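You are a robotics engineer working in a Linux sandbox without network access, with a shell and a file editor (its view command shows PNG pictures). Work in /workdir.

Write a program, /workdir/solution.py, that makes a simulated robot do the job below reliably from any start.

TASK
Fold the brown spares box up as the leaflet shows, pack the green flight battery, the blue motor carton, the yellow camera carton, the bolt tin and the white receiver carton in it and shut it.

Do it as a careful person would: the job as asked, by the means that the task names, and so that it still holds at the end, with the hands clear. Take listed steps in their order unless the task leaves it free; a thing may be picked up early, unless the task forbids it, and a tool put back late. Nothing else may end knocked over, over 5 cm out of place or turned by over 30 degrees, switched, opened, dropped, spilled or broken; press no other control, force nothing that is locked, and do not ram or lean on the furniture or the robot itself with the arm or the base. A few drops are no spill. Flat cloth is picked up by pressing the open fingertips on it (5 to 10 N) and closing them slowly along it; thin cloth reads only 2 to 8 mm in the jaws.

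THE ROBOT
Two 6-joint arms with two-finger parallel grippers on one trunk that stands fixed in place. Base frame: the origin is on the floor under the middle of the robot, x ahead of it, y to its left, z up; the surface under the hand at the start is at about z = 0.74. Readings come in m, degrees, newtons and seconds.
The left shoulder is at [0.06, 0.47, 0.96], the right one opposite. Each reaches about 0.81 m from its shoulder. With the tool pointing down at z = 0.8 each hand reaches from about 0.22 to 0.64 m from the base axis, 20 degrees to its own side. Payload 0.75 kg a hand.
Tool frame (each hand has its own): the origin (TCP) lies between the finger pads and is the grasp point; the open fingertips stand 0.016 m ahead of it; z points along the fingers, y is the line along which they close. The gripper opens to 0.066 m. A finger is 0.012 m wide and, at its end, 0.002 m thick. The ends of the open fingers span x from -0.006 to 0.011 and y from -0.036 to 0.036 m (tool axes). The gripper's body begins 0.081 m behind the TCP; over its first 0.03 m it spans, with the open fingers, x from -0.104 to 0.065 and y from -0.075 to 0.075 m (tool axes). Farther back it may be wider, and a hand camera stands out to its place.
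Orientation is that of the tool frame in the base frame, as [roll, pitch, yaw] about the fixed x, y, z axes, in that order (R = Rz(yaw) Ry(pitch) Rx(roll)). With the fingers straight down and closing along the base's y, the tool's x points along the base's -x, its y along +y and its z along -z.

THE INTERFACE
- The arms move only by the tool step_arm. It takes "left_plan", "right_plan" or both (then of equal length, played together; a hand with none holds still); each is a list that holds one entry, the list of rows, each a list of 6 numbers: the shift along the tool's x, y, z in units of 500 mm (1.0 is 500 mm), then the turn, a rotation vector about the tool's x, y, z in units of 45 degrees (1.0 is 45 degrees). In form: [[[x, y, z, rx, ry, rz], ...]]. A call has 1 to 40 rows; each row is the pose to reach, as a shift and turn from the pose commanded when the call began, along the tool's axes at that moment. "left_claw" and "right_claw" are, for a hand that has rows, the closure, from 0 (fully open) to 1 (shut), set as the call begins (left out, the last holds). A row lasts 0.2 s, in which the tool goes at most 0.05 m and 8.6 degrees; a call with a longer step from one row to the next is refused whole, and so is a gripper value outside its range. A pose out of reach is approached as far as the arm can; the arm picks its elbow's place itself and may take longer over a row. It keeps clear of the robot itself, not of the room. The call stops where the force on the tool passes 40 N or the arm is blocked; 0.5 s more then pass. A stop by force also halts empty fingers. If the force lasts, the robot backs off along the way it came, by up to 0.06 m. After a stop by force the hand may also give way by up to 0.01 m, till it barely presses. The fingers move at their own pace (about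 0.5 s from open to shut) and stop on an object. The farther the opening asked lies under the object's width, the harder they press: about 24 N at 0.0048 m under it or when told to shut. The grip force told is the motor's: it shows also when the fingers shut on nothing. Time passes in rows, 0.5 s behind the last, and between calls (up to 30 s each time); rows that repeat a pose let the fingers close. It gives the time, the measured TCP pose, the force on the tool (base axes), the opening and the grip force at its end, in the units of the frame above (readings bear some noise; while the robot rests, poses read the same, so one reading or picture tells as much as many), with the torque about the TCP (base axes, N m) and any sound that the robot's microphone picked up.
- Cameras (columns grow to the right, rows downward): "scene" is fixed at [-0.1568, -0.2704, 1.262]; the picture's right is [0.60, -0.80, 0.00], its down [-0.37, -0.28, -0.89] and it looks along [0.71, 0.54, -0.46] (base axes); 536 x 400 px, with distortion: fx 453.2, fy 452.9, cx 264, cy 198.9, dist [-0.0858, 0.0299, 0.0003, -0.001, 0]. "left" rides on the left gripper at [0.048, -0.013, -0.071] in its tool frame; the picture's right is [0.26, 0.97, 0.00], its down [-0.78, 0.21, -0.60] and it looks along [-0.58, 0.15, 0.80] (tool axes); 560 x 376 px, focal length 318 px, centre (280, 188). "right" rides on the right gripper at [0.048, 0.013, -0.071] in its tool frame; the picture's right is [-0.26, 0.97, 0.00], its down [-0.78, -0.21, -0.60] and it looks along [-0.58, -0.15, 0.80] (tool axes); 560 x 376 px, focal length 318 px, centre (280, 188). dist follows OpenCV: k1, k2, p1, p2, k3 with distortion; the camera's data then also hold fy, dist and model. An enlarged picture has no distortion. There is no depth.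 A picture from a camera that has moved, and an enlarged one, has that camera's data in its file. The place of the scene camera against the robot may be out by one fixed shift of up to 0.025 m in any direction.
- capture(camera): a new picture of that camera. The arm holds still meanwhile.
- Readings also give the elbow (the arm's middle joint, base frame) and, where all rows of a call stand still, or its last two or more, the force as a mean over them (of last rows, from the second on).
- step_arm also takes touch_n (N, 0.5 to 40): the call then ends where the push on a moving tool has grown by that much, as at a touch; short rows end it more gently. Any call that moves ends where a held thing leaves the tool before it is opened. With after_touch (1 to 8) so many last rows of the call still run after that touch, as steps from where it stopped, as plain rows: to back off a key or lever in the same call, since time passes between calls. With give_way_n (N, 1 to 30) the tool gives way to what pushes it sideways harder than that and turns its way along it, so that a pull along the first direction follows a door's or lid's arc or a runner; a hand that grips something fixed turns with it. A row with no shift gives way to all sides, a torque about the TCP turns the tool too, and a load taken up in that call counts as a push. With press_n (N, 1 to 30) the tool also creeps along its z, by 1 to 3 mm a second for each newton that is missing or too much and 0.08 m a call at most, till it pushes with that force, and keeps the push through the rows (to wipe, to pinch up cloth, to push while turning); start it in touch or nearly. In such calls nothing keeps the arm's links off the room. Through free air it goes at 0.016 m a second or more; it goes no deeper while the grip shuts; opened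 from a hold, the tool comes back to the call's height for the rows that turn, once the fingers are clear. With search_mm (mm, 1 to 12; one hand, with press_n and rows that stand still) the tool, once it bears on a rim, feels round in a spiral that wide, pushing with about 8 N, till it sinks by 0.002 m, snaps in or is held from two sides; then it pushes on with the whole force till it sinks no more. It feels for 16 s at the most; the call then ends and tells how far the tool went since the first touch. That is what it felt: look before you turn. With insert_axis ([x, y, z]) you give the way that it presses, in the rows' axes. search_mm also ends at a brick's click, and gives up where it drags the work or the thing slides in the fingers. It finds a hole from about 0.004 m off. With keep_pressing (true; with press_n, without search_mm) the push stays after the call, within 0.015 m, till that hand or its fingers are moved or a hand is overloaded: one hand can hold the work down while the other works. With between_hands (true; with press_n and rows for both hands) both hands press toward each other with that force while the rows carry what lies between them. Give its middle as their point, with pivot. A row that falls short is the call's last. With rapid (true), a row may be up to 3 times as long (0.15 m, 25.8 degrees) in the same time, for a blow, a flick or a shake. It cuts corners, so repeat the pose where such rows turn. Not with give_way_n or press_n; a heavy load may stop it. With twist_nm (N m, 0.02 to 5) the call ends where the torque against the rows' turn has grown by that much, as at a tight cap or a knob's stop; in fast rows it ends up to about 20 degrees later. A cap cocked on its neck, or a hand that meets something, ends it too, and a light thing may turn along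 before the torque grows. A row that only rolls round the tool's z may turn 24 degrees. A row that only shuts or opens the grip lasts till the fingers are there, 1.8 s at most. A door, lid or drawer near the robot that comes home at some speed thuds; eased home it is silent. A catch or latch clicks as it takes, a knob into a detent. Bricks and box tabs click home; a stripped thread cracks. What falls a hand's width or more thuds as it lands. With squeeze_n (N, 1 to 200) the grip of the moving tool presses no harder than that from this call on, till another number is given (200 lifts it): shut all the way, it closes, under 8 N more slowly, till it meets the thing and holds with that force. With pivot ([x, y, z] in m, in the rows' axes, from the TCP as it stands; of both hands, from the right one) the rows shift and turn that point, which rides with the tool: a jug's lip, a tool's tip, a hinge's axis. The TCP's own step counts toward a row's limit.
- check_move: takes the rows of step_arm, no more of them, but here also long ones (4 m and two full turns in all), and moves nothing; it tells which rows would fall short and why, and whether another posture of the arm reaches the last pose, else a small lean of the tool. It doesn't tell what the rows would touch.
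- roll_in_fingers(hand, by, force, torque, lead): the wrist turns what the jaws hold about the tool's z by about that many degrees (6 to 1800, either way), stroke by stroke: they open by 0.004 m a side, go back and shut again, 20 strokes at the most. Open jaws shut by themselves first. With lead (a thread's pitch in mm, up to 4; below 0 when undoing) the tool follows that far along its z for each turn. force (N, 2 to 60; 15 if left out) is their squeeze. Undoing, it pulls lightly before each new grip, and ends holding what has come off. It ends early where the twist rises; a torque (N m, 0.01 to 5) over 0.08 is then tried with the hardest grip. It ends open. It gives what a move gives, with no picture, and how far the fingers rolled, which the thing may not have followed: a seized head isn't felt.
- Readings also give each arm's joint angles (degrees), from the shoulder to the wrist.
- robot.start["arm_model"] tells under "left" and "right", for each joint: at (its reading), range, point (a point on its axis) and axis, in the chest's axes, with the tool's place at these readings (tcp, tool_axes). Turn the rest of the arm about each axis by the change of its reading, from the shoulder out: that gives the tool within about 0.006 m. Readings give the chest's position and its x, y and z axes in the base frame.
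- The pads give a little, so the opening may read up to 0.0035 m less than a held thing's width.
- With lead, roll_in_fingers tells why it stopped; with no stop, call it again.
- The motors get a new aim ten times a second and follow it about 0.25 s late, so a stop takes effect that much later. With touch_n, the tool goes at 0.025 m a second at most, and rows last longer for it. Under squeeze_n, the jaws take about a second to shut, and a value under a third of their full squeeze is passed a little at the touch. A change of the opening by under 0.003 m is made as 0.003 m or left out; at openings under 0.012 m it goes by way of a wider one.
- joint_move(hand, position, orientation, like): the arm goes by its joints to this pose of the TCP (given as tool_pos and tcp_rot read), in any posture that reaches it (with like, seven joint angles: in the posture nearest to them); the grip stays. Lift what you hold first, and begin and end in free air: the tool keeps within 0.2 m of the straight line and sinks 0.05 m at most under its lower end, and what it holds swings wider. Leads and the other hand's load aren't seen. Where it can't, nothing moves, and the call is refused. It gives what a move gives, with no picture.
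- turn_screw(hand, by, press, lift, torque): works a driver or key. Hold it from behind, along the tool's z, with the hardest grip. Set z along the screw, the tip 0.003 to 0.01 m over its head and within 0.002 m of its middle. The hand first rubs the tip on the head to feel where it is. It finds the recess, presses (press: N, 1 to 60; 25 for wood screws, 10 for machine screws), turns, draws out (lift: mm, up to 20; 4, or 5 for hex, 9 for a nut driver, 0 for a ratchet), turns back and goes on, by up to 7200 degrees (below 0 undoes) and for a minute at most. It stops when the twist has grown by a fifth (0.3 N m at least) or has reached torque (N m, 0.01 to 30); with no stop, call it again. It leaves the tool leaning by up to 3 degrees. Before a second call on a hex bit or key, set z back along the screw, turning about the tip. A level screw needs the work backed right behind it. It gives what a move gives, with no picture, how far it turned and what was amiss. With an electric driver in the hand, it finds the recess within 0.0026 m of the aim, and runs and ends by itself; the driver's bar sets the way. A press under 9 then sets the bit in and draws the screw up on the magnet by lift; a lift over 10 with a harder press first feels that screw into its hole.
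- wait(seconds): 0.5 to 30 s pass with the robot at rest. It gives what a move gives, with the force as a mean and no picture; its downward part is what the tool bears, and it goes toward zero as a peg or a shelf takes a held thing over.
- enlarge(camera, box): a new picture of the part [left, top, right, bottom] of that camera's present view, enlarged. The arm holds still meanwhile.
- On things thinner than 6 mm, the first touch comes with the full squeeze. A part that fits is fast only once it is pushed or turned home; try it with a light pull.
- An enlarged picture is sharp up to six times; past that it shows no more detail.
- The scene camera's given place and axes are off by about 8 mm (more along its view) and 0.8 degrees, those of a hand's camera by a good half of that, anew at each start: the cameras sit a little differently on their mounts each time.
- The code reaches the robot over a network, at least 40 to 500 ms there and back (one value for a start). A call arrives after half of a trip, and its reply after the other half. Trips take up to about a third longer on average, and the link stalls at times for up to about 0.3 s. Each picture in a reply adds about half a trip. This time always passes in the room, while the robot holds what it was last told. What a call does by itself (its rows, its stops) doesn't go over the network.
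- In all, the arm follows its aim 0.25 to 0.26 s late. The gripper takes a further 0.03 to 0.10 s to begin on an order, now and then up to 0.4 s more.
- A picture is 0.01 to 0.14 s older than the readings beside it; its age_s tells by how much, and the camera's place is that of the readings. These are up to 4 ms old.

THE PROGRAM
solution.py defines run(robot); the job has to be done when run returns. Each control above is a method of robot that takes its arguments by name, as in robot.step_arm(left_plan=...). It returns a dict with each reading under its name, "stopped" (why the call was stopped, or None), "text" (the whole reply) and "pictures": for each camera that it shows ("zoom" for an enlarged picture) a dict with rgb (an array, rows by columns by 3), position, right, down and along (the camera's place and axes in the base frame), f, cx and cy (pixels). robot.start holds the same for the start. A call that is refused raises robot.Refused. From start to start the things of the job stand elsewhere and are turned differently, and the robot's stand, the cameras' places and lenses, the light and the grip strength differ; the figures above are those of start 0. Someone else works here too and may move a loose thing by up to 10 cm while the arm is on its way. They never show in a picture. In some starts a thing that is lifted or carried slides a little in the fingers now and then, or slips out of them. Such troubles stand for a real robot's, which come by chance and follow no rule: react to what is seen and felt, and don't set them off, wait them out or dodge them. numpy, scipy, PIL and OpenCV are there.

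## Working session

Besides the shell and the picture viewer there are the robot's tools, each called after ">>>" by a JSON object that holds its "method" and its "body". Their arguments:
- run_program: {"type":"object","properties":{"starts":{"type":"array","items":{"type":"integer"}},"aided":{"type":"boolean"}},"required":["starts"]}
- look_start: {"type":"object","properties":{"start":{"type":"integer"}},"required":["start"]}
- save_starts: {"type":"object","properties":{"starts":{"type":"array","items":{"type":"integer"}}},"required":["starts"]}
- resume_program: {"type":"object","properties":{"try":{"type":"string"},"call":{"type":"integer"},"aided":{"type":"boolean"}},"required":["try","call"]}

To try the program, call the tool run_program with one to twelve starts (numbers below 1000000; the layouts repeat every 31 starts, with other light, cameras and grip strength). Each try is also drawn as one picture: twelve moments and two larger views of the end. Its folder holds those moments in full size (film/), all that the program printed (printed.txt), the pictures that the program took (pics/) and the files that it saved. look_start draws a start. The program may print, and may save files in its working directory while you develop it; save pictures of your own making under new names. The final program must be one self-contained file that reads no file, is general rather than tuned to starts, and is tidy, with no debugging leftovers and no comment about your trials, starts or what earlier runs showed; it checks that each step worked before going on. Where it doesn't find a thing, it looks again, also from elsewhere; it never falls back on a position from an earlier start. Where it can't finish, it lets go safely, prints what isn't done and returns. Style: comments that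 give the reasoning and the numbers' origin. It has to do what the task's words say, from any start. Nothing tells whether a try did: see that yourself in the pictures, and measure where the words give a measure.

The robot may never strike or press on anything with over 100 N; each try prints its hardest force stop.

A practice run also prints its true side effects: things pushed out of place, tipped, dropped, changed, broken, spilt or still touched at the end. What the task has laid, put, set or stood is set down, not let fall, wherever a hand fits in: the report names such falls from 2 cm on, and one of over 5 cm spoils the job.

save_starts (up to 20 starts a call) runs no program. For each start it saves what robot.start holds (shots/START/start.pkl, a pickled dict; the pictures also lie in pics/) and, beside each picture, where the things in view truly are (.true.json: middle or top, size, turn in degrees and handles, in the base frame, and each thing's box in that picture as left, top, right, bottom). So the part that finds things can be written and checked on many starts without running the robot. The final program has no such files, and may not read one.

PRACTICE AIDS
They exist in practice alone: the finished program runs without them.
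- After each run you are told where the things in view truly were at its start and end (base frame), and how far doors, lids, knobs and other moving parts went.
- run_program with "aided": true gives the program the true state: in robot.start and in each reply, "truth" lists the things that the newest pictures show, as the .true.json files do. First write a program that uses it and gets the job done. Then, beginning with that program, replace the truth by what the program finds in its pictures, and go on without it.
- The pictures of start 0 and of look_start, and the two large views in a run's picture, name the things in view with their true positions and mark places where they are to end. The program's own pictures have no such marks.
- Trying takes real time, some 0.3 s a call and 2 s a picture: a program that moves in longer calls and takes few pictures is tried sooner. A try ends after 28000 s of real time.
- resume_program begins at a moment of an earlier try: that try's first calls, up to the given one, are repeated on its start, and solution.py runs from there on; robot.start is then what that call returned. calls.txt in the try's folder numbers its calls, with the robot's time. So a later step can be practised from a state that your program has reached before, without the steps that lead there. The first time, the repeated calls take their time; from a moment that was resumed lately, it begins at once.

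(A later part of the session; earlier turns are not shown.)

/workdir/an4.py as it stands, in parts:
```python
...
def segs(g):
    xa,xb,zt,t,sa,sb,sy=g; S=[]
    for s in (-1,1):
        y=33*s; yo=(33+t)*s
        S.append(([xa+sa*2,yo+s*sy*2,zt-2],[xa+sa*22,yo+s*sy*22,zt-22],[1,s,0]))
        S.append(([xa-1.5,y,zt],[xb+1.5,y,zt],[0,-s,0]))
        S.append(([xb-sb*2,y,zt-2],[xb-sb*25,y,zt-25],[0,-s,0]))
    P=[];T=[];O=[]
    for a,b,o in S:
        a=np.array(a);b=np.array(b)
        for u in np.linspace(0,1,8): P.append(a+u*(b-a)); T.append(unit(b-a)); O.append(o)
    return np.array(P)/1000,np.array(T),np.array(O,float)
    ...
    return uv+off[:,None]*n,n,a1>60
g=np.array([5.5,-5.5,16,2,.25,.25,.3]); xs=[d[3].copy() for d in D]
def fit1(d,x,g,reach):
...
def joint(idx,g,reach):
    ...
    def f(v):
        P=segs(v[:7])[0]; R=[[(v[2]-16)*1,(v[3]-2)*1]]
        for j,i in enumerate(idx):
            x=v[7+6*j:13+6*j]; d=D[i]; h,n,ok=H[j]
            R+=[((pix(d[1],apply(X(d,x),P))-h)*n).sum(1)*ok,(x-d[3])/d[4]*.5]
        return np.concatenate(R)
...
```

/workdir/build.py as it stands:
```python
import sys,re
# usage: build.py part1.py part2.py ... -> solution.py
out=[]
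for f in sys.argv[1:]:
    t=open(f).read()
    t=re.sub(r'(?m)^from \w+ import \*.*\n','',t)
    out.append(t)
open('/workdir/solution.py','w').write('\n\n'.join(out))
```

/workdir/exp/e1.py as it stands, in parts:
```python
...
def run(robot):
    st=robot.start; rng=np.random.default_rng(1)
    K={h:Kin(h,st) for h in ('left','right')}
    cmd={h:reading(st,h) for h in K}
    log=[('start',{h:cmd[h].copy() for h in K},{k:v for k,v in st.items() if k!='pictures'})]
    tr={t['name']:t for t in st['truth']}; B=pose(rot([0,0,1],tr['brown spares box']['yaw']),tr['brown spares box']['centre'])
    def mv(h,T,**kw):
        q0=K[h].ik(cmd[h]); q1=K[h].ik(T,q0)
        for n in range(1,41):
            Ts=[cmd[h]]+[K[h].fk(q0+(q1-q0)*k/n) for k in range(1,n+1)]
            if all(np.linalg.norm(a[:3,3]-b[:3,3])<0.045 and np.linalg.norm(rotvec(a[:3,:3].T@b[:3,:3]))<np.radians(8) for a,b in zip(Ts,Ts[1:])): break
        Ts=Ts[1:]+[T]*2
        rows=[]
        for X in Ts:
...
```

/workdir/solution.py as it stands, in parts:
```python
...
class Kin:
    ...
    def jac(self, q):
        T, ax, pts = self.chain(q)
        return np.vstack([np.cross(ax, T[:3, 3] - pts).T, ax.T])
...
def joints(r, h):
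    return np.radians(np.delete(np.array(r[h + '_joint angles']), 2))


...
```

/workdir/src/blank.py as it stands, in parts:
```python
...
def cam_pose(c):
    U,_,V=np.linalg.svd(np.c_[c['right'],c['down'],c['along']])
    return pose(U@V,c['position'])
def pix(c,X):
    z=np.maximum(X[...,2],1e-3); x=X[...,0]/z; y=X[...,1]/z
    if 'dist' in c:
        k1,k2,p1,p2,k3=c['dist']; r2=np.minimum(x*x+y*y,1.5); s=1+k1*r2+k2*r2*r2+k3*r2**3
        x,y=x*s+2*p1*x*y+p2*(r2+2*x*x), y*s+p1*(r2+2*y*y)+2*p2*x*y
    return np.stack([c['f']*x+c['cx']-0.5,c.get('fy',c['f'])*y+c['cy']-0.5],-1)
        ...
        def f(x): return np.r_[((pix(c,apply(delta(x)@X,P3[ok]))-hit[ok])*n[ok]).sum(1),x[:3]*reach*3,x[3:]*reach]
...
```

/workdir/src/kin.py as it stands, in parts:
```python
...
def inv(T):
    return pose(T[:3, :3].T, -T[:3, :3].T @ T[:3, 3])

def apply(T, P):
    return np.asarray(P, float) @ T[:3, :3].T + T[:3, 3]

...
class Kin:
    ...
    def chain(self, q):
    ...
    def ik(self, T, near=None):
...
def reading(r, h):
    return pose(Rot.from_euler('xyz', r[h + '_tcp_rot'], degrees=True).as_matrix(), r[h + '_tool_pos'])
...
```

```bash
cd /workdir; cat > an2.py <<'E'
import sys,pickle,cv2,glob; sys.path.insert(0,'/workdir/src')
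from blank import *
log,pics=pickle.load(open(sorted(glob.glob('runs/*/log.pkl'))[-1],'rb'))
W=np.zeros((800,536*3,3),np.uint8)
for i,(r,c) in enumerate(pics):
    im=(255*(c['rgb']/255.)**.6).astype(np.uint8); M=inv(cam_pose(c))@reading(r,'right')
    print(apply(M,[0,0,0]),c['f'],'mm/px',apply(M,[0,0,0])[2]/c['f']*1000, np.round(M[:3,:3],2).tolist())
    for z in np.arange(-.08,.021,.02):
        u=pix(c,apply(M,[0,0,z])); cv2.circle(im,(int(u[0]),int(u[1])),2,(255,0,0),-1)
    W[(i%2)*400:(i%2)*400+im.shape[0],(i//2)*536:(i//2)*536+im.shape[1]]=im
cv2.imwrite('m0.png',W[:,:,::-1])
E
python3 an2.py
```

```text
[-0.00065365 -0.0488818   0.42202042] 989.8 mm/px 0.4263693852447981 [[1.0, 0.0, -0.01], [0.01, 0.0, 1.0], [0.0, -1.0, 0.0]]
[-0.00065365 -0.0488818   0.42202042] 2316.8 mm/px 0.1821566028639939 [[1.0, 0.0, -0.01], [0.01, 0.0, 1.0], [0.0, -1.0, 0.0]]
[-0.00049317 -0.04695122  0.42113886] 989.8 mm/px 0.4254787430227209 [[0.01, -1.0, -0.01], [-0.0, -0.01, 1.0], [-1.0, -0.01, -0.0]]
[-0.00049317 -0.04695122  0.42113886] 2316.8 mm/px 0.18177609627239688 [[0.01, -1.0, -0.01], [-0.0, -0.01, 1.0], [-1.0, -0.01, -0.0]]
[-0.00086193 -0.04647208  0.42163327] 989.4 mm/px 0.4261504632649259 [[0.0, -1.0, -0.01], [-0.0, -0.01, 1.0], [-1.0, -0.0, -0.0]]
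[-0.00086193 -0.04647208  0.42163327] 2316.8 mm/px 0.181989497735807 [[0.0, -1.0, -0.01], [-0.0, -0.01, 1.0], [-1.0, -0.0, -0.0]]
```

View /workdir/m0.png

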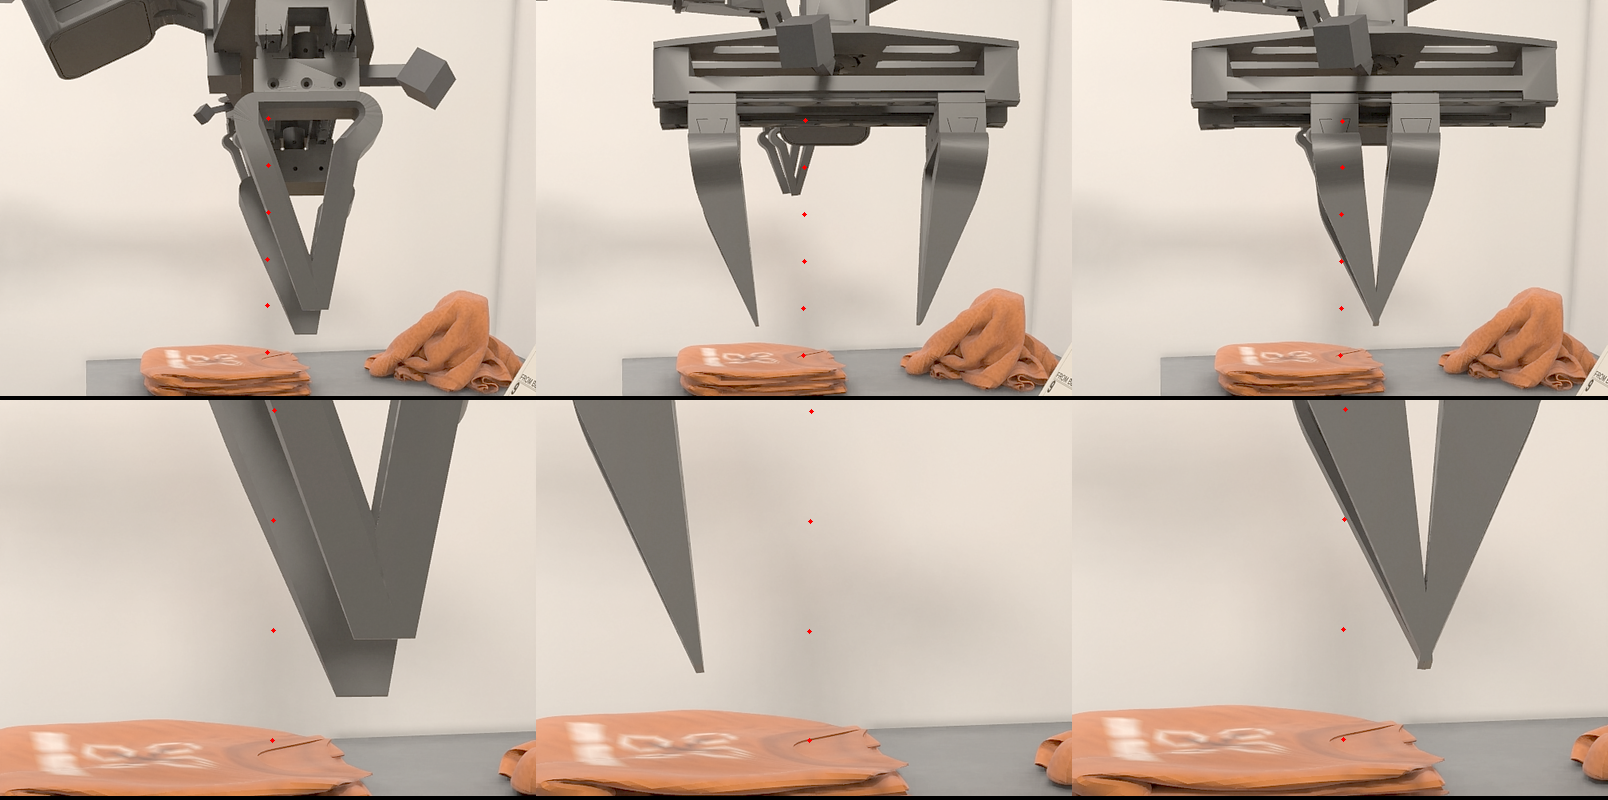

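```bash
cd /workdir
sed -i 's/\[xb-sb\*2,y,zt-2\],\[xb-sb\*25,y,zt-25\]/[xb-sb*2,y+s*.095*2,zt-2],[xb-sb*25,y+s*.095*25,zt-25]/; s/g=np.array(\[5.5,-5.5,16,2,.25,.25,.3\])/g=np.array([8.8,-1.4,16,1.3,.28,.28,.43])/; s/(v\[3\]-2)\*1/(v[3]-1.3)*5,(v[6]-.43)*100/' an4.py; python3 an4.py | tail -9
cat > an1.py <<'E'
import sys,pickle; sys.path.insert(0,'/workdir/src')
from kin import *
np.set_printoptions(precision=2,suppress=True,linewidth=200)
log,_=pickle.load(open(f'/workdir/runs/008_start15/log.pkl','rb'))
st=log[0][2]; h='left'; k=Kin(h,st); qp=None; R=[]
for e in log[1:]:
    if e[0]=='wait': print('  creep',np.degrees(k.ik(reading(e[2],h))-qp),e[2]['time']); qp=k.ik(reading(e[2],h)); continue
    if e[0]!=h: continue
    q=k.ik(reading(e[2],h)); u=k.ik(e[1][h])
    if qp is not None:
        T,ax,pts=k.chain(q)
        R.append((np.degrees(u-q),np.degrees(q-qp),[[np.cross(p-pts[j],[0,0,-1])@ax[j] for p in (pts[2],pts[3],T[:3,3])] for j in range(6)],e[2]['time']))
    qp=q
E_,D,G,t=map(np.array,zip(*R))
for j in range(6):
    m=abs(D[:,j])>.3; cols={0:[],1:[0,1,2],2:[1,2],3:[2],4:[2],5:[]}[j]
    A=np.c_[np.sign(D[:,j]),G[:,j,cols]]; x=np.linalg.lstsq(A[m],E_[m,j],rcond=None)[0]; print(j,m.sum(),x,np.std((A@x-E_[:,j])[m]).round(2),np.mean((A@x-E_[:,j])[m]).round(2))
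for i in range(12): print(D[i],E_[i],t[i])
E
python3 an1.py
```

```text
[ 8.58 -1.41 15.98  1.33  0.2   0.35  0.43] 0.11570466007263257
[ 8.57 -1.4  15.98  1.35  0.2   0.35  0.43] 0.1084414739949667
[ 8.56 -1.4  15.98  1.35  0.2   0.35  0.43] 0.1036626333020664
[ 8.57 -1.4  15.98  1.35  0.2   0.35  0.43] 0.09796114115618987
[ 1.67 -2.9  -5.92  0.21  0.29 -0.27] [ 2.81 -3.5  -5.75  0.18  0.17 -0.09]
[ 0.24 -2.43  1.73  0.36 -0.2  -0.11] [-0.09 -2.8   3.56  0.42 -0.2   0.14]
[ 4.56  1.29 -6.22  0.34  0.12 -0.15] [ 4.29  2.41 -6.57  0.32  0.06  0.23]
[-0.23  2.18 -2.01 -0.4   0.41  0.16] [-0.41  2.53 -3.33 -0.42  0.48 -0.06]
58 [ 0.35 -0.17 -0.31  0.02  0.14 -0.08] [3.47 3.19 4.34 0.37 0.96 0.8 ] [ 9.96 14.97  9.9   2.17  7.01  5.67]
  creep [-0.02  0.06 -0.17  0.02 -0.06 -0.03] 29.4
  creep [0.06 0.11 0.02 0.03 0.05 0.03] 38.3
  creep [-0.    0.04  0.12  0.07 -0.05 -0.03] 46.8
  creep [-0.02 -0.08  0.1  -0.02 -0.01  0.1 ] 55.1
  creep [-0.04  0.02 -0.14  0.04  0.03  0.02] 69.1
  creep [ 0.01  0.07 -0.35 -0.02  0.22 -0.01] 83.1
  creep [-0.01 -0.07  0.04 -0.13  0.09  0.19] 97.3
  creep [-0.01  0.08  0.03 -0.02  0.12  0.04] 106.8
  creep [-0.   -0.08 -0.22 -0.08 -0.02  0.14] 116.0
  creep [-0.04  0.04 -0.15 -0.03  0.1   0.05] 126.3
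  creep [ 0.05  0.09 -0.21  0.06  0.03  0.  ] 136.8
  creep [ 0.03  0.13 -0.29 -0.02  0.17 -0.  ] 148.1
  creep [-0.06  0.05 -0.03  0.26 -0.01 -0.22] 158.0
  creep [-0.01 -0.07  0.07 -0.    0.   -0.01] 167.7
0 42 [0.16] 0.08 -0.02
1 35 [ 1.09 -0.44 -2.17 -0.3 ] 0.21 0.0
2 40 [ 0.43 -1.66 -0.2 ] 0.26 -0.0
3 42 [ 0.08 -2.07] 0.15 -0.03
4 40 [ 0.16 -2.45] 0.19 -0.07
5 41 [0.11] 0.21 -0.03
[ 21.29  12.68  29.45 -40.49 -14.31  54.54] [ 0.18  0.12 -0.21 -0.19  0.21  0.09] 23.9
[ 1.09  0.03  1.1  -1.09  0.81 -0.61] [ 0.09 -1.51 -0.11 -0.11  0.4  -0.29] 25.2
[-2.85  3.35 -2.61  2.97 -2.84 -1.01] [-0.06 -0.06 -1.11 -0.08  0.24 -0.28] 26.7
[  9.51  15.51 -30.65  51.89  32.81  -9.38] [ 0.15 -0.29 -1.17  0.14  0.71  0.21] 32.7
[-0.55  0.04 -1.15 -0.79 -0.77 -0.45] [-0.31 -1.93 -1.22 -0.07  0.48 -0.34] 34.0
[2.5  3.13 2.08 2.62 3.27 2.5 ] [ 0.19 -0.26  0.31  0.31  0.2   0.16] 35.7
[-16.77 -33.1   21.51 -19.34  -7.62  34.45] [-0.03 -2.    0.1  -0.05 -0.15  0.18] 41.4
[-0.98 -1.55  1.14  0.87  0.54  0.93] [-0.05 -2.06  0.17  0.07  0.31  0.25] 42.7
[-0.87  2.8   1.23 -2.95 -2.61 -2.81] [-0.18 -0.05  0.14  0.02 -0.08  0.06] 44.2
[  0.99   7.72  -8.59  -4.99 -35.96  -5.2 ] [ 0.17 -0.2  -0.7  -0.13 -0.42 -0.05] 49.5
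[0.9  1.4  0.54 0.66 0.3  0.52] [ 0.28 -0.   -0.04  0.21  0.28  0.43] 51.0
[-2.54 -2.45  1.37  1.13 -2.79  1.56] [-0.18 -2.35 -0.2   0.09  0.07 -0.13] 52.5
```

```bash
cd /workdir; cp src/kin.py exp/kin_old.py; cp src/blank.py exp/blank_old.py; cat > src/kin.py <<'E'
import numpy as np
import cv2
from scipy.optimize import least_squares
from scipy.spatial.transform import Rotation as Rot

MM = 1e-3
X, Y, Z = np.eye(3)


# ---------------------------------------------------------------- geometry

def unit(v):
    v = np.asarray(v, float)
    return v / np.linalg.norm(v)


def rot(axis, deg):
    return cv2.Rodrigues(unit(axis) * np.radians(deg))[0]


def rotvec(R):
    return Rot.from_matrix(R).as_rotvec()


def pose(R=None, p=(0, 0, 0)):
    T = np.eye(4)
    if R is not None:
        T[:3, :3] = R
    T[:3, 3] = p
    return T


def inv(T):
    return pose(T[:3, :3].T, -T[:3, :3].T @ T[:3, 3])


def apply(T, points):
    return np.asarray(points, float) @ T[:3, :3].T + T[:3, 3]


def nudge(x):
    """The pose of a shift x[:3] (m) and a rotation vector x[3:] (radians)."""
    return pose(cv2.Rodrigues(np.array(x[3:6], float))[0], x[:3])


def hinge(point, axis, deg):
    R = rot(axis, deg)
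    return pose(R, point - R @ np.asarray(point, float))


def shifted(T, d):
    return pose(T[:3, :3], T[:3, 3] + d)


def gap(A, B):
    """Distance (m) and angle (degrees) between two poses."""
    c = (np.trace(A[:3, :3].T @ B[:3, :3]) - 1) / 2
    return np.linalg.norm(A[:3, 3] - B[:3, 3]), np.degrees(np.arccos(np.clip(c, -1, 1)))


def blend(A, B, t, about=(0, 0, 0)):
    """The pose at t between A and B; the point 'about' (tool axes) goes straight."""
    R = A[:3, :3] @ cv2.Rodrigues(t * rotvec(A[:3, :3].T @ B[:3, :3]))[0]
    return pose(R, (1 - t) * apply(A, about) + t * apply(B, about) - R @ about)


def spin(i, a):
    """Rotation by a (radians) about the coordinate axis i."""
    j, k = (i + 1) % 3, (i + 2) % 3
    R = np.eye(3)
    R[j, j] = R[k, k] = np.cos(a)
    R[k, j] = np.sin(a)
    R[j, k] = -R[k, j]
    return R


class Chain:
    """Kinematics of one arm. The link lengths are those of robot.start["arm_model"];
    its third joint is fixed and left out. The right arm mirrors the left."""

    UPPER, FORE, HAND = np.array([0.06, 0, 0.3]), 0.3, 0.2
    FLANGE = np.array([[0, 0, 1.0], [0, 1, 0], [-1, 0, 0]])

    def __init__(self, side, start):
        model = start["arm_model"][side]
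        self.sign = -1.0 if side == "left" else 1.0
        self.shoulder = np.add(model["point"][1], start["chest position"])
        self.limits = np.radians(np.delete(model["range"], 2, 0))

    def links(self, q):
        """Tool pose, joint axes and a point on each axis."""
        s = self.sign
        waist = spin(2, s * q[0])
        elbow = self.shoulder + waist @ spin(1, q[1]) @ self.UPPER
        fore = waist @ spin(1, q[1] + q[2] - np.pi / 2)
        wrist = elbow + fore[:, 0] * self.FORE
        rolled = fore @ spin(0, s * q[3])
        hand = rolled @ spin(1, q[4]) @ spin(0, s * q[5])
        axes = [s * Z, waist[:, 1], waist[:, 1], s * fore[:, 0], rolled[:, 1], s * hand[:, 0]]
        points = [self.shoulder, self.shoulder, elbow, wrist, wrist, wrist]
        return pose(hand @ self.FLANGE, wrist + hand[:, 0] * self.HAND), np.array(axes), np.array(points)

    def forward(self, q):
        return self.links(q)[0]

    def inverse(self, T, near=None):
        """Joint angles for T with the elbow up, or None. Of the two wrist postures it takes
        the one nearest to 'near', else the one with the wrist bent down."""
        s = self.sign
        w = T[:3, 3] - T[:3, 2] * self.HAND - self.shoulder
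        heading, r, d = np.arctan2(w[1], w[0]), np.hypot(w[0], w[1]), np.linalg.norm(w)
        upper = np.linalg.norm(self.UPPER)
        c = (upper ** 2 + d ** 2 - self.FORE ** 2) / (2 * upper * d)
        if abs(c) > 1:
            return None
        lean = np.arctan2(r, w[2]) - np.arccos(c) - np.arctan2(self.UPPER[0], self.UPPER[2])
        elbow = spin(1, lean) @ self.UPPER
        pitch = np.arctan2(elbow[2] - w[2], r - elbow[0])
        M = (spin(2, heading) @ spin(1, pitch)).T @ T[:3, :3] @ self.FLANGE.T
        both = [np.array([s * heading, lean, pitch - lean + np.pi / 2,
                          s * np.arctan2(k * M[1, 0], -k * M[2, 0]),
                          k * np.arccos(np.clip(M[0, 0], -1, 1)),
                          s * np.arctan2(k * M[0, 1], k * M[0, 2])]) for k in (1, -1)]
        return both[0] if near is None else min(both, key=lambda q: np.abs(q - near).sum())
E
cat > src/arm.py <<'E'
from kin import *
# ---------------------------------------------------------------- the arms

class Trouble(Exception):
    """A step did not work."""


# The fingers as the scene camera shows them (tool axes, m): each ends in an edge 10 mm wide and
# 1.3 mm thick, 16 mm ahead of the TCP. From there back the inner face falls away by 0.095, the
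# outer face by 0.43, and the two narrow sides by 0.2 (+x) and 0.35 (-x).
TIP = np.array([3.6, 0, 16]) * MM
OPEN = 66 * MM


def finger(k, width=OPEN):
    """The middle of the inner edge of the fingertip on the side k (+1 or -1) of the tool's y."""
    return TIP + [0, k * width / 2, 0]


def claw_for(width):
    return float(np.clip(1 - width / OPEN, 0, 1))


def tool(point, at, along, across):
    """Tool pose with its own 'point' at 'at', the fingers along 'along', y near 'across'."""
    z = unit(along)
    y = unit(across - z * np.dot(across, z))
    R = np.c_[np.cross(y, z), y, z]
    return pose(R, at - R @ point)


class Arm:
    """One arm, driven by where its fingers truly are.

    A joint comes to rest short of its command by its friction and its sag, both measured from
    commands and readings in free air, so every row is sent that much farther. The zero errors
    of the joints and the camera's seat are found anew at each start (see calibrate)."""

    FRICTION = np.radians([0.16, 1.09, 0.43, 0.08, 0.16, 0.11])
    SAG = np.radians([0, 2.75, 1.8, 2.07, 2.45, 0])  # per metre of level lever

    def __init__(self, side, start):
        self.side = side
        self.chain = Chain(side, start)
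        self.zero = np.zeros(6)   # true joint angles less the readings
        self.seat = np.eye(4)     # true tool frame in the frame that the joints give
        self.read(start)
        self.told_mount = inv(self.reading) @ camera_pose(start["pictures"][side])
        self.mount = self.told_mount
        self.command = self.reading
        self.aim = self.q         # joint angles last aimed at
        self.slack = np.zeros(6)  # where each joint stands in its friction band, -1 to 1
        self.drift = np.zeros(3)  # what the command has to lie beside the model's

    def read(self, reply):
        R = Rot.from_euler("xyz", reply[self.side + "_tcp_rot"], degrees=True).as_matrix()
        self.reading = pose(R, reply[self.side + "_tool_pos"])
        coarse = np.radians(np.delete(reply[self.side + "_joint angles"], 2))
        fine = self.chain.inverse(self.reading, coarse)
        self.q = fine if fine is not None and np.abs(fine - coarse).max() < 0.03 else coarse
        self.width = reply[self.side + "_gripper_width"]
        self.force = np.array(reply[self.side + "_ft_force"])

    def true(self, q):
        return self.chain.forward(q + self.zero) @ self.seat

    @property
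    def now(self):
        return self.true(self.q)

    @property
    def goal(self):
        return self.true(self.aim)

    def solve(self, T, near=None):
        q = self.chain.inverse(T @ inv(self.seat), near)
        return None if q is None else q - self.zero

    def margin(self, q):
        """How many degrees q keeps from the joints' ends, a straight elbow (11.3) and the
        wrist's singular posture; below 0 it should not be used."""
        if q is None:
            return -180.0
        low, high = self.chain.limits.T
        return np.degrees(min((q - low).min() - 0.07, (high - q).min() - 0.07, q[2] - 0.40, q[4] - 0.14))

    def sag(self, q):
        T, axes, points = self.chain.links(q)
        loads = np.array([points[3]] * 3 + [T[:3, 3]] * 3)
        return self.SAG * (np.cross(loads - points, Z) * axes).sum(1)

    def rows(self, path, loaded):
        """Commands for a path of joint angles. Under load the reading lags on purpose, so the
        path goes on from the last aim; in free air it goes on from the reading."""
        last, slack, out = self.aim if loaded else self.q, self.slack, []
        for q in path:
            slack = np.clip(slack + (q - last) / np.radians(0.1), -1, 1)
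            T = self.chain.forward(q + self.sag(q) + self.FRICTION * slack)
            out.append((shifted(T, self.drift), q, slack))
            last = q
        return out


class Rig:
    """The robot with both its arms."""

    ROW, TURN = 0.048, 8.3  # the most that a row may go, m and degrees

    def __init__(self, robot):
        self.robot = robot
        self.left, self.right = self.arms = [Arm(s, robot.start) for s in ("left", "right")]
        self.text = ""

    def call(self, name, **args):
        reply = getattr(self.robot, name)(**args)
        if "left_tool_pos" in reply:
            for arm in self.arms:
                arm.read(reply)
            self.text += reply["text"]
        return reply

    def jump(self, arm, q):
        """Go by the joints, in free air. It also makes the commanded pose known exactly."""
        T = arm.chain.forward(q + arm.sag(q))
        self.call("joint_move", hand=arm.side, position=T[:3, 3].tolist(),
                  orientation=Rot.from_matrix(T[:3, :3]).as_euler("xyz", degrees=True).tolist(),
                  like=np.insert(np.degrees(q), 2, 0).tolist())
        arm.command, arm.aim, arm.drift = T, q, np.zeros(3)
        arm.slack = np.clip((q - arm.q) / arm.FRICTION, -1, 1)

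    def play(self, paths, width=None, loaded=False, rest=1, **options):
        """Send {arm: joint angles for each row}. Returns why it stopped, or None."""
        n = max(len(p) for p in paths.values()) + rest
        plans = {a: a.rows(list(p) + [p[-1]] * (n - len(p)), loaded) for a, p in paths.items()}
        steps = {a: [] for a in plans}
        for i in range(n):  # split the rows that the friction's lead has made too long
            before = {a: plans[a][i - 1][0] if i else a.command for a in plans}
            parts = max(int(max(np.divide(gap(before[a], plans[a][i][0]), (self.ROW, self.TURN)))) + 1
                        for a in plans)
            for a in plans:
                T, q, slack = plans[a][i]
                steps[a] += [(blend(before[a], T, (k + 1) / parts), q, slack) for k in range(parts)]
        for a, w in (width or {}).items():
            options[a.side + "_claw"] = claw_for(w)
        for first in range(0, len(next(iter(steps.values()))), 40):
            args = dict(options)
            for a in steps:
                moves = [inv(a.command) @ s[0] for s in steps[a][first:first + 40]]
                args[a.side + "_plan"] = [[np.r_[D[:3, 3] / 0.5, np.degrees(rotvec(D[:3, :3])) / 45].tolist()
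                                           for D in moves]]
            stopped = self.call("step_arm", **args)["stopped"]
            for a in steps:
                done = steps[a][first:first + 40]
                if stopped:  # the command is now about where the tool has got to
                    a.command = min((s[0] for s in done), key=lambda T: np.dot(gap(T, a.reading), (1, 0.002)))
                    a.command = pose(a.command[:3, :3], a.reading[:3, 3])
                    a.aim, a.slack = a.q, np.zeros(6)
                else:
                    a.command, a.aim, a.slack = done[-1]
            if stopped:
                return stopped
        return None

    def trace(self, arm, poses, step=0.01, about=TIP):
        """Joint angles along straight lines through the poses, 'step' m (or 300 degrees
        for each metre of it) a row."""
        T, q, path = arm.goal, arm.aim, []
        for goal in poses:
            d = np.linalg.norm(apply(goal, about) - apply(T, about))
            n = int(max(d / step, gap(T, goal)[1] / min(7.0, 500 * step))) + 1
            for k in range(n):
                q = arm.solve(blend(T, goal, (k + 1) / n, about), q)
                if q is None:
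                    raise Trouble(f"the {arm.side} hand does not reach {goal[:3, 3].round(3)}")
                path.append(q)
            T = goal
        return path

    def move(self, arm, *poses, step=0.01, about=TIP, width=None, **options):
        return self.play({arm: self.trace(arm, poses, step, about)},
                         None if width is None else {arm: width}, **options)

    def swing(self, arm, q, width=None):
        """A free move, straight in the joints."""
        n = 1
        while True:
            path = [arm.aim + (q - arm.aim) * k / n for k in range(n + 1)]
            T = [arm.true(p) for p in path]
            if all(np.all(np.less(gap(a, b), (0.035, 7.5))) for a, b in zip(T, T[1:])):
                break
            n += 1 + n // 4
        return self.play({arm: path[1:]}, None if width is None else {arm: width})

    def settle(self, arm, within=1 * MM, about=TIP, tries=4):
        """In free air, bring the reading to the aim; returns what is left."""
        for i in range(tries + 1):
            off = apply(arm.goal, about) - apply(arm.now, about)
            if np.linalg.norm(off) < within or i == tries:
                return off
            arm.drift = np.clip(arm.drift + 0.6 * off, -0.02, 0.02)
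            self.play({arm: [arm.aim]})

    def grip(self, arm, width, rows=3, **options):
        return self.play({arm: [arm.aim] * rows}, {arm: width}, loaded=True, rest=0, **options)

    def look(self, arm):
        """A picture of the hand's camera, with the joint angles at which it was taken."""
        shot = dict(self.call("capture", camera=arm.side)["pictures"][arm.side])
        q = arm.chain.inverse(camera_pose(shot) @ inv(arm.told_mount), arm.q)
        shot["q"] = arm.q if q is None else q
        shot["pose"] = arm.true(shot["q"]) @ arm.mount
        return shot


def camera_pose(shot):
    U, _, V = np.linalg.svd(np.c_[shot["right"], shot["down"], shot["along"]])
    return pose(U @ V, shot["position"])
E
cat > src/see.py <<'E'
from arm import *
# ---------------------------------------------------------------- pictures

def pixels(shot, points):
    """Columns and rows of points given in the camera's axes."""
    z = np.maximum(points[..., 2], 1e-3)
    x, y = points[..., 0] / z, points[..., 1] / z
    if "dist" in shot:
        k1, k2, p1, p2, k3 = shot["dist"]
        r2 = np.minimum(x * x + y * y, 1.5)
        s = 1 + k1 * r2 + k2 * r2 ** 2 + k3 * r2 ** 3
        x, y = x * s + 2 * p1 * x * y + p2 * (r2 + 2 * x * x), y * s + p1 * (r2 + 2 * y * y) + 2 * p2 * x * y
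    return np.stack([shot["f"] * x + shot["cx"], shot.get("fy", shot["f"]) * y + shot["cy"]], -1) - 0.5


def sample(image, uv):
    uv = uv.astype(np.float32)
    return cv2.remap(image, uv[..., 0], uv[..., 1], cv2.INTER_LINEAR, borderMode=cv2.BORDER_REPLICATE)


def in_view(shot, uv, rim=3):
    h, w = shot["rgb"].shape[:2]
    return (uv[..., 0] > rim) & (uv[..., 0] < w - 1 - rim) & (uv[..., 1] > rim) & (uv[..., 1] < h - 1 - rim)


def layers(shot):
    """Brightness and brownness. Card is far redder than blue under any lamp; the table, the
    walls and the robot are grey. The 60 keeps the grain of dark places down."""
    if "light" not in shot:
        rgb = shot["rgb"].astype(np.float32)
        shot["light"] = rgb.sum(2)
        shot["brown"] = (rgb[..., 0] - rgb[..., 2]) / (shot["light"] + 60)
    return shot["light"], shot["brown"]


def normals(shot, view, points, along, outward):
    """Pixels of edge points and the edges' normals in the picture, pointing outward."""
    uv = pixels(shot, apply(view, points))
    t = pixels(shot, apply(view, points + along * MM)) - uv
    n = np.c_[t[:, 1], -t[:, 0]] / (np.linalg.norm(t, axis=1)[:, None] + 1e-9)
    out = pixels(shot, apply(view, points + outward * MM)) - uv
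    return uv, n * np.sign((n * out).sum(1))[:, None]


def steepest_fall(image, uv, n, reach):
    """Where, within 'reach' pixels along each normal, the image falls most over 3 pixels."""
    k = np.arange(-reach - 2, reach + 2.1, 0.5)
    lines = uv[:, None] + k[None, :, None] * n[:, None]
    side = np.c_[n[:, 1], -n[:, 0]][:, None]
    values = sum(sample(image, lines + side * d) for d in (-1.5, 0, 1.5)) / 3
    fall = cv2.GaussianBlur(values[:, :-6] - values[:, 6:], (5, 1), 0)
    i, r = fall[:, 1:-1].argmax(1) + 1, np.arange(len(uv))
    a, b, c = fall[r, i - 1], fall[r, i], fall[r, i + 1]
    offset = k[i + 3] + np.clip(0.25 * (a - c) / np.minimum(a - 2 * b + c, -1e-6), -0.5, 0.5)
    return uv + offset[:, None] * n, b


class Edges:
    """Points of a model's edges and where a picture shows them."""

    def __init__(self, shot, points, n, hits, keep):
        self.shot, self.points, self.n, self.hits = shot, points[keep], n[keep], hits[keep]

    def misfit(self, view):
        return ((pixels(self.shot, apply(view, self.points)) - self.hits) * self.n).sum(1)


def finger_edges(shot, view, reach):
    """The outline of the two open fingertips, dark against what lies behind."""
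    points, along, outward = [], [], []
    for k in (-1, 1):
        for a, b, out in (((9.0, 35.2, 14), (13.0, 43.8, -6), (1, 0, 0)),
                          ((7.1, 33, 16), (0.1, 33, 16), (0, -1, 0)),
                          ((-2.1, 33.2, 14), (-10.2, 35.4, -9), (0, -1, 0))):
            a, b, out = np.multiply([a, b, out], [1, k, 1])
            points += list(np.linspace(a, b, 8) * MM)
            along += [unit(b - a)] * 8
            outward += [out] * 8
    points = np.array(points)
    uv, n = normals(shot, view, points, np.array(along), np.array(outward, float))
    hits, rise = steepest_fall(-layers(shot)[0], uv, n, reach)
    return Edges(shot, points, n, hits, rise > 50)


# Half the outline of the flat blank (mm), from a rectified picture of it. Origin: the middle of
# the floor panel, on the table; y runs toward the lid.
HALF = np.array([(36, -200), (38, -203), (69, -203), (71, -200), (90.8, -200), (94.3, -144), (100.3, -144),
                 (100.3, -148), (136.5, -148), (146, -128), (146, -89.2), (148, -89.2), (148, 89.2),
                 (146, 89.2), (146, 128), (136.5, 148), (100.3, 148), (93, 149.6), (101, 151.3), (109.5, 157),
                 (118, 167.5), (127, 182), (135, 197.5), (135, 293), (93, 309.6), (92.7, 316.7), (87, 317),
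                 (76, 359.6)]) * MM
OUTLINE = np.vstack([HALF, HALF[::-1] * [-1, 1]])
CARD = 3 * MM


def rim_points(polygon, step=6 * MM):
    """Points along the sides of a polygon (counter-clockwise), with the sides' directions."""
    points, along = [], []
    for a, b in zip(polygon, np.roll(polygon, -1, 0)):
        length = np.linalg.norm(b - a)
        if length > 8 * MM:
            n = int(length / step)
            points += list(a + (np.arange(n)[:, None] + 0.5) / n * (b - a))
            along += [(b - a) / length] * n
    return np.pad(points, ((0, 0), (0, 1))), np.pad(along, ((0, 0), (0, 1)))


def card_edges(shot, view, points, along, outward, reach):
    """Where card gives way to something grey that is not a dark finger in front of it."""
    light, brown = layers(shot)
    uv, n = normals(shot, view, points, along, outward)
    hits, fall = steepest_fall(brown, uv, n, reach)
    inner, outer = sample(light, hits[:, None] + np.array([-3, 3])[:, None] * n[:, None]).T
    keep = (fall > 0.05) & in_view(shot, hits) & (outer > 0.45 * inner) & (apply(view, points)[:, 2] > 0.03)
    return Edges(shot, points, n, hits, keep)


def blank_edges(shot, view, reach):
    points, along = rim_points(OUTLINE)
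    outward = np.cross(along, Z)
    # Where the cut face is in view, the outline is its lower edge.
    points[:, 2] = np.where(((inv(view)[:3, 3] - points) * outward).sum(1) > 0, 0, CARD)
    return card_edges(shot, view, points, along, outward, reach)


def fit_view(find, shot, view, reaches, doubt=(0.05, 0.1)):
    """Refine the pose of a model in the camera's axes, in ever narrower searches. 'doubt' is
    how far (m, radians) it may go for the cost of one pixel."""
    for reach in reaches:
        edges = find(shot, view, reach)
        x = least_squares(lambda x: np.r_[edges.misfit(nudge(x) @ view), x / np.repeat(doubt, 3)],
                          np.zeros(6), loss="cauchy", f_scale=max(0.4, reach / 8), x_scale=0.01, max_nfev=25).x
        view = nudge(x) @ view
    return view, find(shot, view, reaches[-1])


def on_table(x, y, heading, height):
    return pose(spin(2, heading), (x, y, height))


def calibrate(shots, blank):
    """Find each arm's zero errors and camera seat, and the blank's place, from pictures
    {arm: [shot]} that show the flat blank beyond the open fingers. Returns the blank's pose
    and the median misfit in pixels."""
    seen = {}
    for arm, series in shots.items():
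        bright = dict(series[0], rgb=np.percentile([s["rgb"] for s in series], 75, axis=0))
        bright.pop("light", None)
        starts = [pose(p=(x, y, 0)) @ inv(arm.mount) for x in (-0.006, 0.006) for y in (-0.006, 0.006)]
        fits = [fit_view(finger_edges, bright, v, (20, 10, 5, 2), (0.01, 0.003)) for v in starts]
        tips = max(fits, key=lambda f: (np.abs(f[1].misfit(f[0])) < 0.7).sum())[1]
        views = []
        for shot in series:
            view, edges = fit_view(blank_edges, shot, inv(arm.true(shot["q"]) @ arm.mount) @ blank, (30, 20, 10, 5, 3))
            if (np.abs(edges.misfit(view)) < 0.7).sum() > 50:
                views.append(edges)
        seen[arm] = tips, views
    # The spreads are those of the robot's data sheet: wrist zeros 2 degrees, camera seat 4 mm and
    # 0.4 degrees. A picture's own pose may be off by 0.7 mm and 0.12 degrees (play in the gears).
    spread = np.r_[np.radians([0.6, 0.6, 0.6, 2, 2, 2]), [4 * MM] * 3, np.radians([0.45] * 3), [1 * MM] * 3]
    play = np.r_[[0.7 * MM] * 3, np.radians([0.12] * 3)]
    base = np.r_[blank[:2, 3], np.arctan2(blank[1, 0], blank[0, 0]), blank[2, 3]]

    def whitened(edges, view):
        """The edges' own best view and the matrix that weighs a step from it."""
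        fit = least_squares(lambda x: edges.misfit(nudge(x) @ view), np.zeros(6), loss="cauchy", f_scale=0.4, x_scale=0.01)
        info = fit.jac.T @ fit.jac / 0.6 ** 2 + np.eye(6)
        return nudge(fit.x) @ view, np.linalg.cholesky(np.linalg.inv(np.linalg.inv(info) + np.diag(play ** 2))).T

    measured = {arm: [(e.shot["q"], *whitened(e, inv(arm.true(e.shot["q"]) @ arm.mount) @ blank)) for e in views]
                for arm, (_, views) in seen.items()}

    def unpack(x):
        for i, arm in enumerate(seen):
            v = x[4 + 15 * i:19 + 15 * i] * spread
            arm.zero, arm.seat = v[:6], pose(p=v[12:])
            arm.mount = pose(p=v[6:9]) @ arm.told_mount @ nudge(np.r_[0, 0, 0, v[9:12]])
        return on_table(*(base + x[:4] * [0.03, 0.03, 0.1, 0.002]))

    def misfit(x):
        B, out = unpack(x), [x]
        for arm, (tips, _) in seen.items():
            out.append(tips.misfit(inv(arm.mount)) / 1.0)
            for q, view, weight in measured[arm]:
                D = inv(arm.true(q) @ arm.mount) @ B @ inv(view)
                out.append(weight @ np.r_[D[:3, 3], rotvec(D[:3, :3])])
        return np.concatenate(out)

    fit = least_squares(misfit, np.zeros(4 + 15 * len(seen)), loss="soft_l1", f_scale=2)
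    return unpack(fit.x), {arm: len(m) for arm, m in measured.items()}, np.sqrt(np.mean(fit.fun ** 2))
E
cat > an3.py <<'E'
import sys,pickle,time; sys.path.insert(0,'/workdir/src')
from see import *
np.set_printoptions(precision=2,suppress=True,linewidth=200)
out=pickle.load(open('cal1.pkl','rb'))
for run,(B,st,L) in out.items():
  st=pickle.load(open(f'shots/{run[-2:]}/start.pkl','rb'))
  for n in (16,6):
    arms=[Arm(h,st) for h in ('left','right')]; shots={}
    for a in arms:
        shots[a]=[]
        for h,c,r,*_ in L:
            if h==a.side:
                c=dict(c); c['q']=a.chain.inverse(camera_pose(c)@inv(a.told_mount),np.radians(np.delete(r[h+'_joint angles'],2))); shots[a].append(c)
        shots[a]=shots[a][:n]
    t=time.time(); B2,cnt,rms=calibrate(shots,B); print(run,n,list(cnt.values()),rms,(B2-B)[:3,3]*1000,gap(B,B2)[1],time.time()-t)
    for a in arms:
        print('  ',np.degrees(a.zero),(a.mount-a.told_mount)[:3,3]*1000,a.seat[:3,3]*1000)
        E=[]
        for h,c,r,Xv,*_ in L:
            if h==a.side:
                q=a.chain.inverse(camera_pose(c)@inv(a.told_mount),np.radians(np.delete(r[h+'_joint angles'],2)))
                E.append(((B2@inv(Xv)@inv(a.mount))[:3,3]-a.true(q)[:3,3])*1000)
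        print('   rms',np.sqrt((np.array(E)**2).mean(0)))
E
python3 an3.py
```

```text
006_start17 16 [16, 16] 0.46872942295675113 [0.68 2.47 1.99] 0.04760787250250796 8.54273533821106
   [-0.3  -0.22  0.18  0.54 -0.13  0.34] [ 2.9  -2.77 -5.39] [ 0.27 -1.06 -1.26]
   rms [0.88 0.5  0.79]
   [ 0.11 -0.08 -0.29  0.02  0.1   1.55] [ 0.9  -2.3   1.52] [-0.68 -1.08  0.81]
   rms [0.85 0.42 0.79]
006_start17 6 [6, 6] 0.40705113426881834 [0.79 2.39 2.05] 0.03395741409799063 4.118184328079224
   [-0.26 -0.22  0.05  0.44 -0.    0.49] [ 2.98 -2.57 -5.39] [-0.1  -1.04 -0.84]
   rms [0.93 0.57 0.96]
   [ 0.11 -0.05 -0.33 -0.    0.14  1.56] [ 0.94 -2.36  1.52] [-0.7  -1.19  0.76]
   rms [0.95 0.41 0.88]
006_start22 16 [16, 16] 0.48692511506437247 [-1.59 -2.47 -0.21] 0.23950348527245607 9.490805625915527
   [-0.48  0.16 -0.32  2.32  0.78 -1.54] [ 4.86  2.12 -6.02] [-0.51 -0.38 -0.36]
   rms [1.02 1.11 1.04]
   [ 0.2   0.2   0.41 -2.29  1.25 -2.26] [-0.14  2.28 -2.17] [-0.4   0.18 -0.35]
   rms [0.62 0.53 0.9 ]
006_start22 6 [6, 6] 0.4231394818310134 [-2.11 -2.19  0.56] 0.15394745265450188 3.4753832817077637
   [-0.5   0.05 -0.21  2.32  0.78 -1.47] [ 4.94  2.14 -5.98] [-0.18 -0.73 -0.36]
   rms [1.12 1.16 1.16]
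   [ 0.28  0.12  0.44 -2.33  1.28 -2.29] [-0.14  2.34 -2.12] [-0.53 -0.01 -0.2 ]
   rms [0.71 0.53 0.95]
```

```bash
cd /workdir
cat > src/survey.py <<'E'
from see import *
# ---------------------------------------------------------------- looking round

PARK = np.radians([5, 0, 75, 0, 95, 0])  # hand high beside the work, clear of the other arm


def viewpoint(arm, eye, target, right):
    """The tool pose that puts the hand's camera at 'eye', looking at 'target'."""
    z = unit(target - eye)
    x = unit(right - z * np.dot(right, z))
    return pose(np.c_[x, np.cross(z, x), z], eye) @ inv(arm.mount)


def survey_poses(arm, blank, count=7):
    """Views of the blank that lie far apart in the joints, so that each zero error shows."""
    rng, found = np.random.default_rng(0), []
    rim = apply(blank, rim_points(OUTLINE)[0])
    for _ in range(1500):
        target = apply(blank, [0, rng.uniform(-0.05, 0.22), 0])
        eye = target + rng.uniform([-0.2, -0.35, 0.2], [0.1, 0.35, 0.34])
        T = viewpoint(arm, eye, target, rot(Z, rng.uniform(0, 360)) @ X)
        q = arm.solve(T)
        if (arm.margin(q) > 8 and abs(q[3]) < 1.2 and T[2, 2] < -0.55 and T[2, 3] > blank[2, 3] + 0.13
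                and 0.29 < T[0, 3] < 0.52 and apply(T, [-0.11, 0, -0.1])[0] < 0.6):
            p = apply(inv(T @ arm.mount), rim)
            # The fingers hide the picture's lower corners.
            clear = (p[:, 2] > 0) & (np.abs(p[:, 0]) < 0.8 * p[:, 2]) & (np.abs(p[:, 1]) < 0.55 * p[:, 2])
            clear &= (p[:, 1] < -0.2 * p[:, 2]) | (np.abs(p[:, 0]) < 0.35 * p[:, 2])
            found.append((clear.sum(), q))
    found = [q for _, q in sorted(found, key=lambda f: -f[0])[:max(2 * count, len(found) // 2)]]
    chosen = found[:1]
    while len(chosen) < min(count, len(found)):
        chosen.append(max(found, key=lambda q: min(np.linalg.norm((q - c) * [2, 2, 1, 1.5, 1.5, 0.7]) for c in chosen)))
    return sorted(chosen, key=lambda q: q[5])


def survey(rig, blank):
    shots = {}
    for arm in rig.arms:
        rig.jump(arm, PARK)
    for arm in rig.arms:
        shots[arm] = []
        for q in survey_poses(arm, blank):
            rig.swing(arm, q)
            shots[arm].append(rig.look(arm))
        rig.swing(arm, PARK)
    return calibrate(shots, blank)
E
cat > exp/dev.py <<'E'
from survey import *
import pickle, sys, time
np.set_printoptions(precision=1,suppress=True,linewidth=200)
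LOG=open('log.txt','w')
def say(*a): print(*a,file=LOG,flush=True)
class Spy:
    def __init__(s,robot,n=0): s.r=robot; s.n=n; s.start=robot.start; s.Refused=robot.Refused; s.last=robot.start; s.t=0; s.truth=robot.start.get('truth')
    def __getattr__(s,name):
        def f(**k):
            s.n+=1; r=getattr(s.r,name)(**k); s.last=r; s.t=r.get('time',s.t); s.truth=r.get('truth',s.truth)
            if r.get('stopped'): say('   STOP',s.n,r['stopped'][:150])
            for l in r['text'].split('\n'):
                if any(w in l for w in ('sound','click','thud','heard','short','slid','left the')): say('   TXT',s.n,l[:200])
            return r
        return f
def checkpoint(name,rig,**extra):
    spy=rig.robot; rig.robot=None
    pickle.dump(dict(n=spy.n,arms=[a.__dict__|{'chain':a.chain.__dict__} for a in rig.arms],extra=extra),open(f'ck_{name}.pkl','wb')); rig.robot=spy
    say('CHECKPOINT',name,spy.n)
def restore(robot,path):
    d=pickle.load(open(path,'rb')); rig=Rig.__new__(Rig); rig.robot=Spy(robot,d['n']); rig.text=''; rig.arms=[]
    for v in d['arms']:
        a=Arm.__new__(Arm); a.__dict__=dict(v); a.chain=Chain.__new__(Chain); a.chain.__dict__=v['chain']; rig.arms.append(a)
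    rig.left,rig.right=rig.arms
    return rig,d['extra']
def things(rig): return {t['name'].replace('brown spares box','').strip():t for t in rig.robot.truth or []}
def true_box(rig):
    b=things(rig)['']; return on_table(*b['centre'][:2],np.radians(b['yaw']),0.74)
def report(rig,tag,B=None,pic=False):
    if pic: rig.call('capture',camera='scene')
    T=things(rig); s=' '.join(f"{''.join(w[0] for w in n.split()).upper()}={t['now']:.0f}" for n,t in sorted(T.items()) if 'now' in t and abs(t['now'])>0.4)
    b=T.get('',{}); o=''
    if B is not None:
        for a in rig.arms:
            if a.now[2,3]<0.9: o+=f" | {a.side[0]} tip {apply(inv(B)@a.now,TIP)*1000} err {B[:3,:3].T@(apply(a.now,TIP)-apply(a.goal,TIP))*1000} w{a.width*1000:.0f} F{B[:3,:3].T@a.force}"
    say(f"[{rig.robot.n} {rig.robot.t:.0f}s] {tag}: {s} box {b.get('centre')} {b.get('yaw')} t{b.get('tilt')}{o}")
def snap(rig,name,P,w=70):
    c=rig.scene; u=pixels(c,apply(inv(camera_pose(c)),P)); H,W=c['rgb'].shape[:2]
    x=int(np.clip(u[0]-w,0,W-2*w)); y=int(np.clip(u[1]-w*.75,0,H-1.5*w))
    z=rig.call('enlarge',camera='scene',box=[x,y,x+2*w,y+int(1.5*w)])['pictures']['zoom']
    cv2.imwrite(f's_{rig.robot.n:03d}_{name}.png',z['rgb'][:,:,::-1])
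E
cat > exp/e4.py <<'E'
from dev import *
def run(robot):
    rig=Rig(Spy(robot)); rig.scene=robot.start['pictures']['scene']
    B,cnt,rms=survey(rig,true_box(rig)); say(B,list(cnt.values()),rms)
    for a in rig.arms: say(np.degrees(a.zero),(a.mount-a.told_mount)[:3,3]*1000,a.seat[:3,3]*1000)
    checkpoint('cal',rig,B=B,scene=rig.scene)
    L,R=rig.arms
    P=lambda *v: apply(B,np.array(v)*MM); D=lambda *v: B[:3,:3]@np.array(v,float)
    # hold
    at=P(-40,60,3); d=unit((at-R.chain.shoulder)*[1,1,0]); al=d*np.sin(np.radians(48))-Z*np.cos(np.radians(48))
    H=lambda z: tool(TIP,at+Z*z*MM,al,np.cross(Z,d))
    say(R.margin(R.solve(H(0))))
    rig.swing(R,R.solve(H(60)),width=0.0); rig.move(R,H(12)); say(rig.settle(R)*1000); report(rig,'above',B)
    for z in (0,-4,-8): rig.move(R,H(z),step=.004,loaded=True); report(rig,f'hold {z}',B)
    def F(x,z,tilt=25): return tool(finger(-1),P(x,-20,z),D(-np.sin(np.radians(tilt)),0,-np.cos(np.radians(tilt))),D(-1,0,0))
    say(L.margin(L.solve(F(156,0))))
    rig.swing(L,L.solve(F(158,70))); rig.move(L,F(158,10)); say(rig.settle(L)*1000)
    f=finger(-1)
    def go(*ps,tag='',step=.003):
        rig.move(L,*[F(*p) for p in ps],step=step,loaded=True,about=f); report(rig,f'{ps[-1]} f={apply(inv(B)@L.now,f)*1000}',B)
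    go((158,-2)); rig.look(L); snap(rig,'a',P(120,0,0))
    go((143,-2)); rig.look(L)
    go((143,4)); go((142,10)); rig.look(L); snap(rig,'b',P(120,0,0))
    go((136,14)); go((130,20)); snap(rig,'c',P(120,0,0))
    arc=lambda a,r=40:(96.5+r*np.cos(np.radians(a))+1.5*np.sin(np.radians(a)),1.5+r*np.sin(np.radians(a))-1.5*np.cos(np.radians(a)))
    last=45
    for top in (60,90,120,150,170):
        go(*[arc(a) for a in range(last,top+1,15)],arc(top),step=.006); snap(rig,f'top{top}',P(120,0,0))
        go(*[arc(a) for a in range(top,14,-15)],step=.008); last=15
        rig.call('wait',seconds=4); report(rig,'waited')
    rig.call('wait',seconds=20); report(rig,'waited 20')
E
cat > b <<'E'
#!/bin/bash
cd /workdir; python3 build.py src/kin.py src/arm.py src/see.py src/survey.py $(cat parts.txt 2>/dev/null) exp/dev.py "$@"; python3 -c "import ast;ast.parse(open('solution.py').read())"
E
cat > sheet.py <<'E'
import sys,glob,cv2,numpy as np
# sheet.py cols width files...
cols,w=int(sys.argv[1]),int(sys.argv[2]); fs=sys.argv[3:]; h=int(w*.74)
W=np.zeros((h*((len(fs)+cols-1)//cols),w*cols,3),np.uint8)
for i,f in enumerate(fs):
    im=cv2.imread(f); s=min(w/im.shape[1],h/im.shape[0]); im=cv2.resize(im,None,fx=s,fy=s,interpolation=cv2.INTER_AREA)[:h,:w]
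    cv2.putText(im,f.split('/')[-1][:-4],(3,14),0,.5,(0,0,255),1,cv2.LINE_AA)
    W[(i//cols)*h:(i//cols)*h+im.shape[0],(i%cols)*w:(i%cols)*w+im.shape[1]]=im
cv2.imwrite('/workdir/m0.png',W)
E
chmod +x b; ./b exp/e4.py
```

```text
(no output)
```

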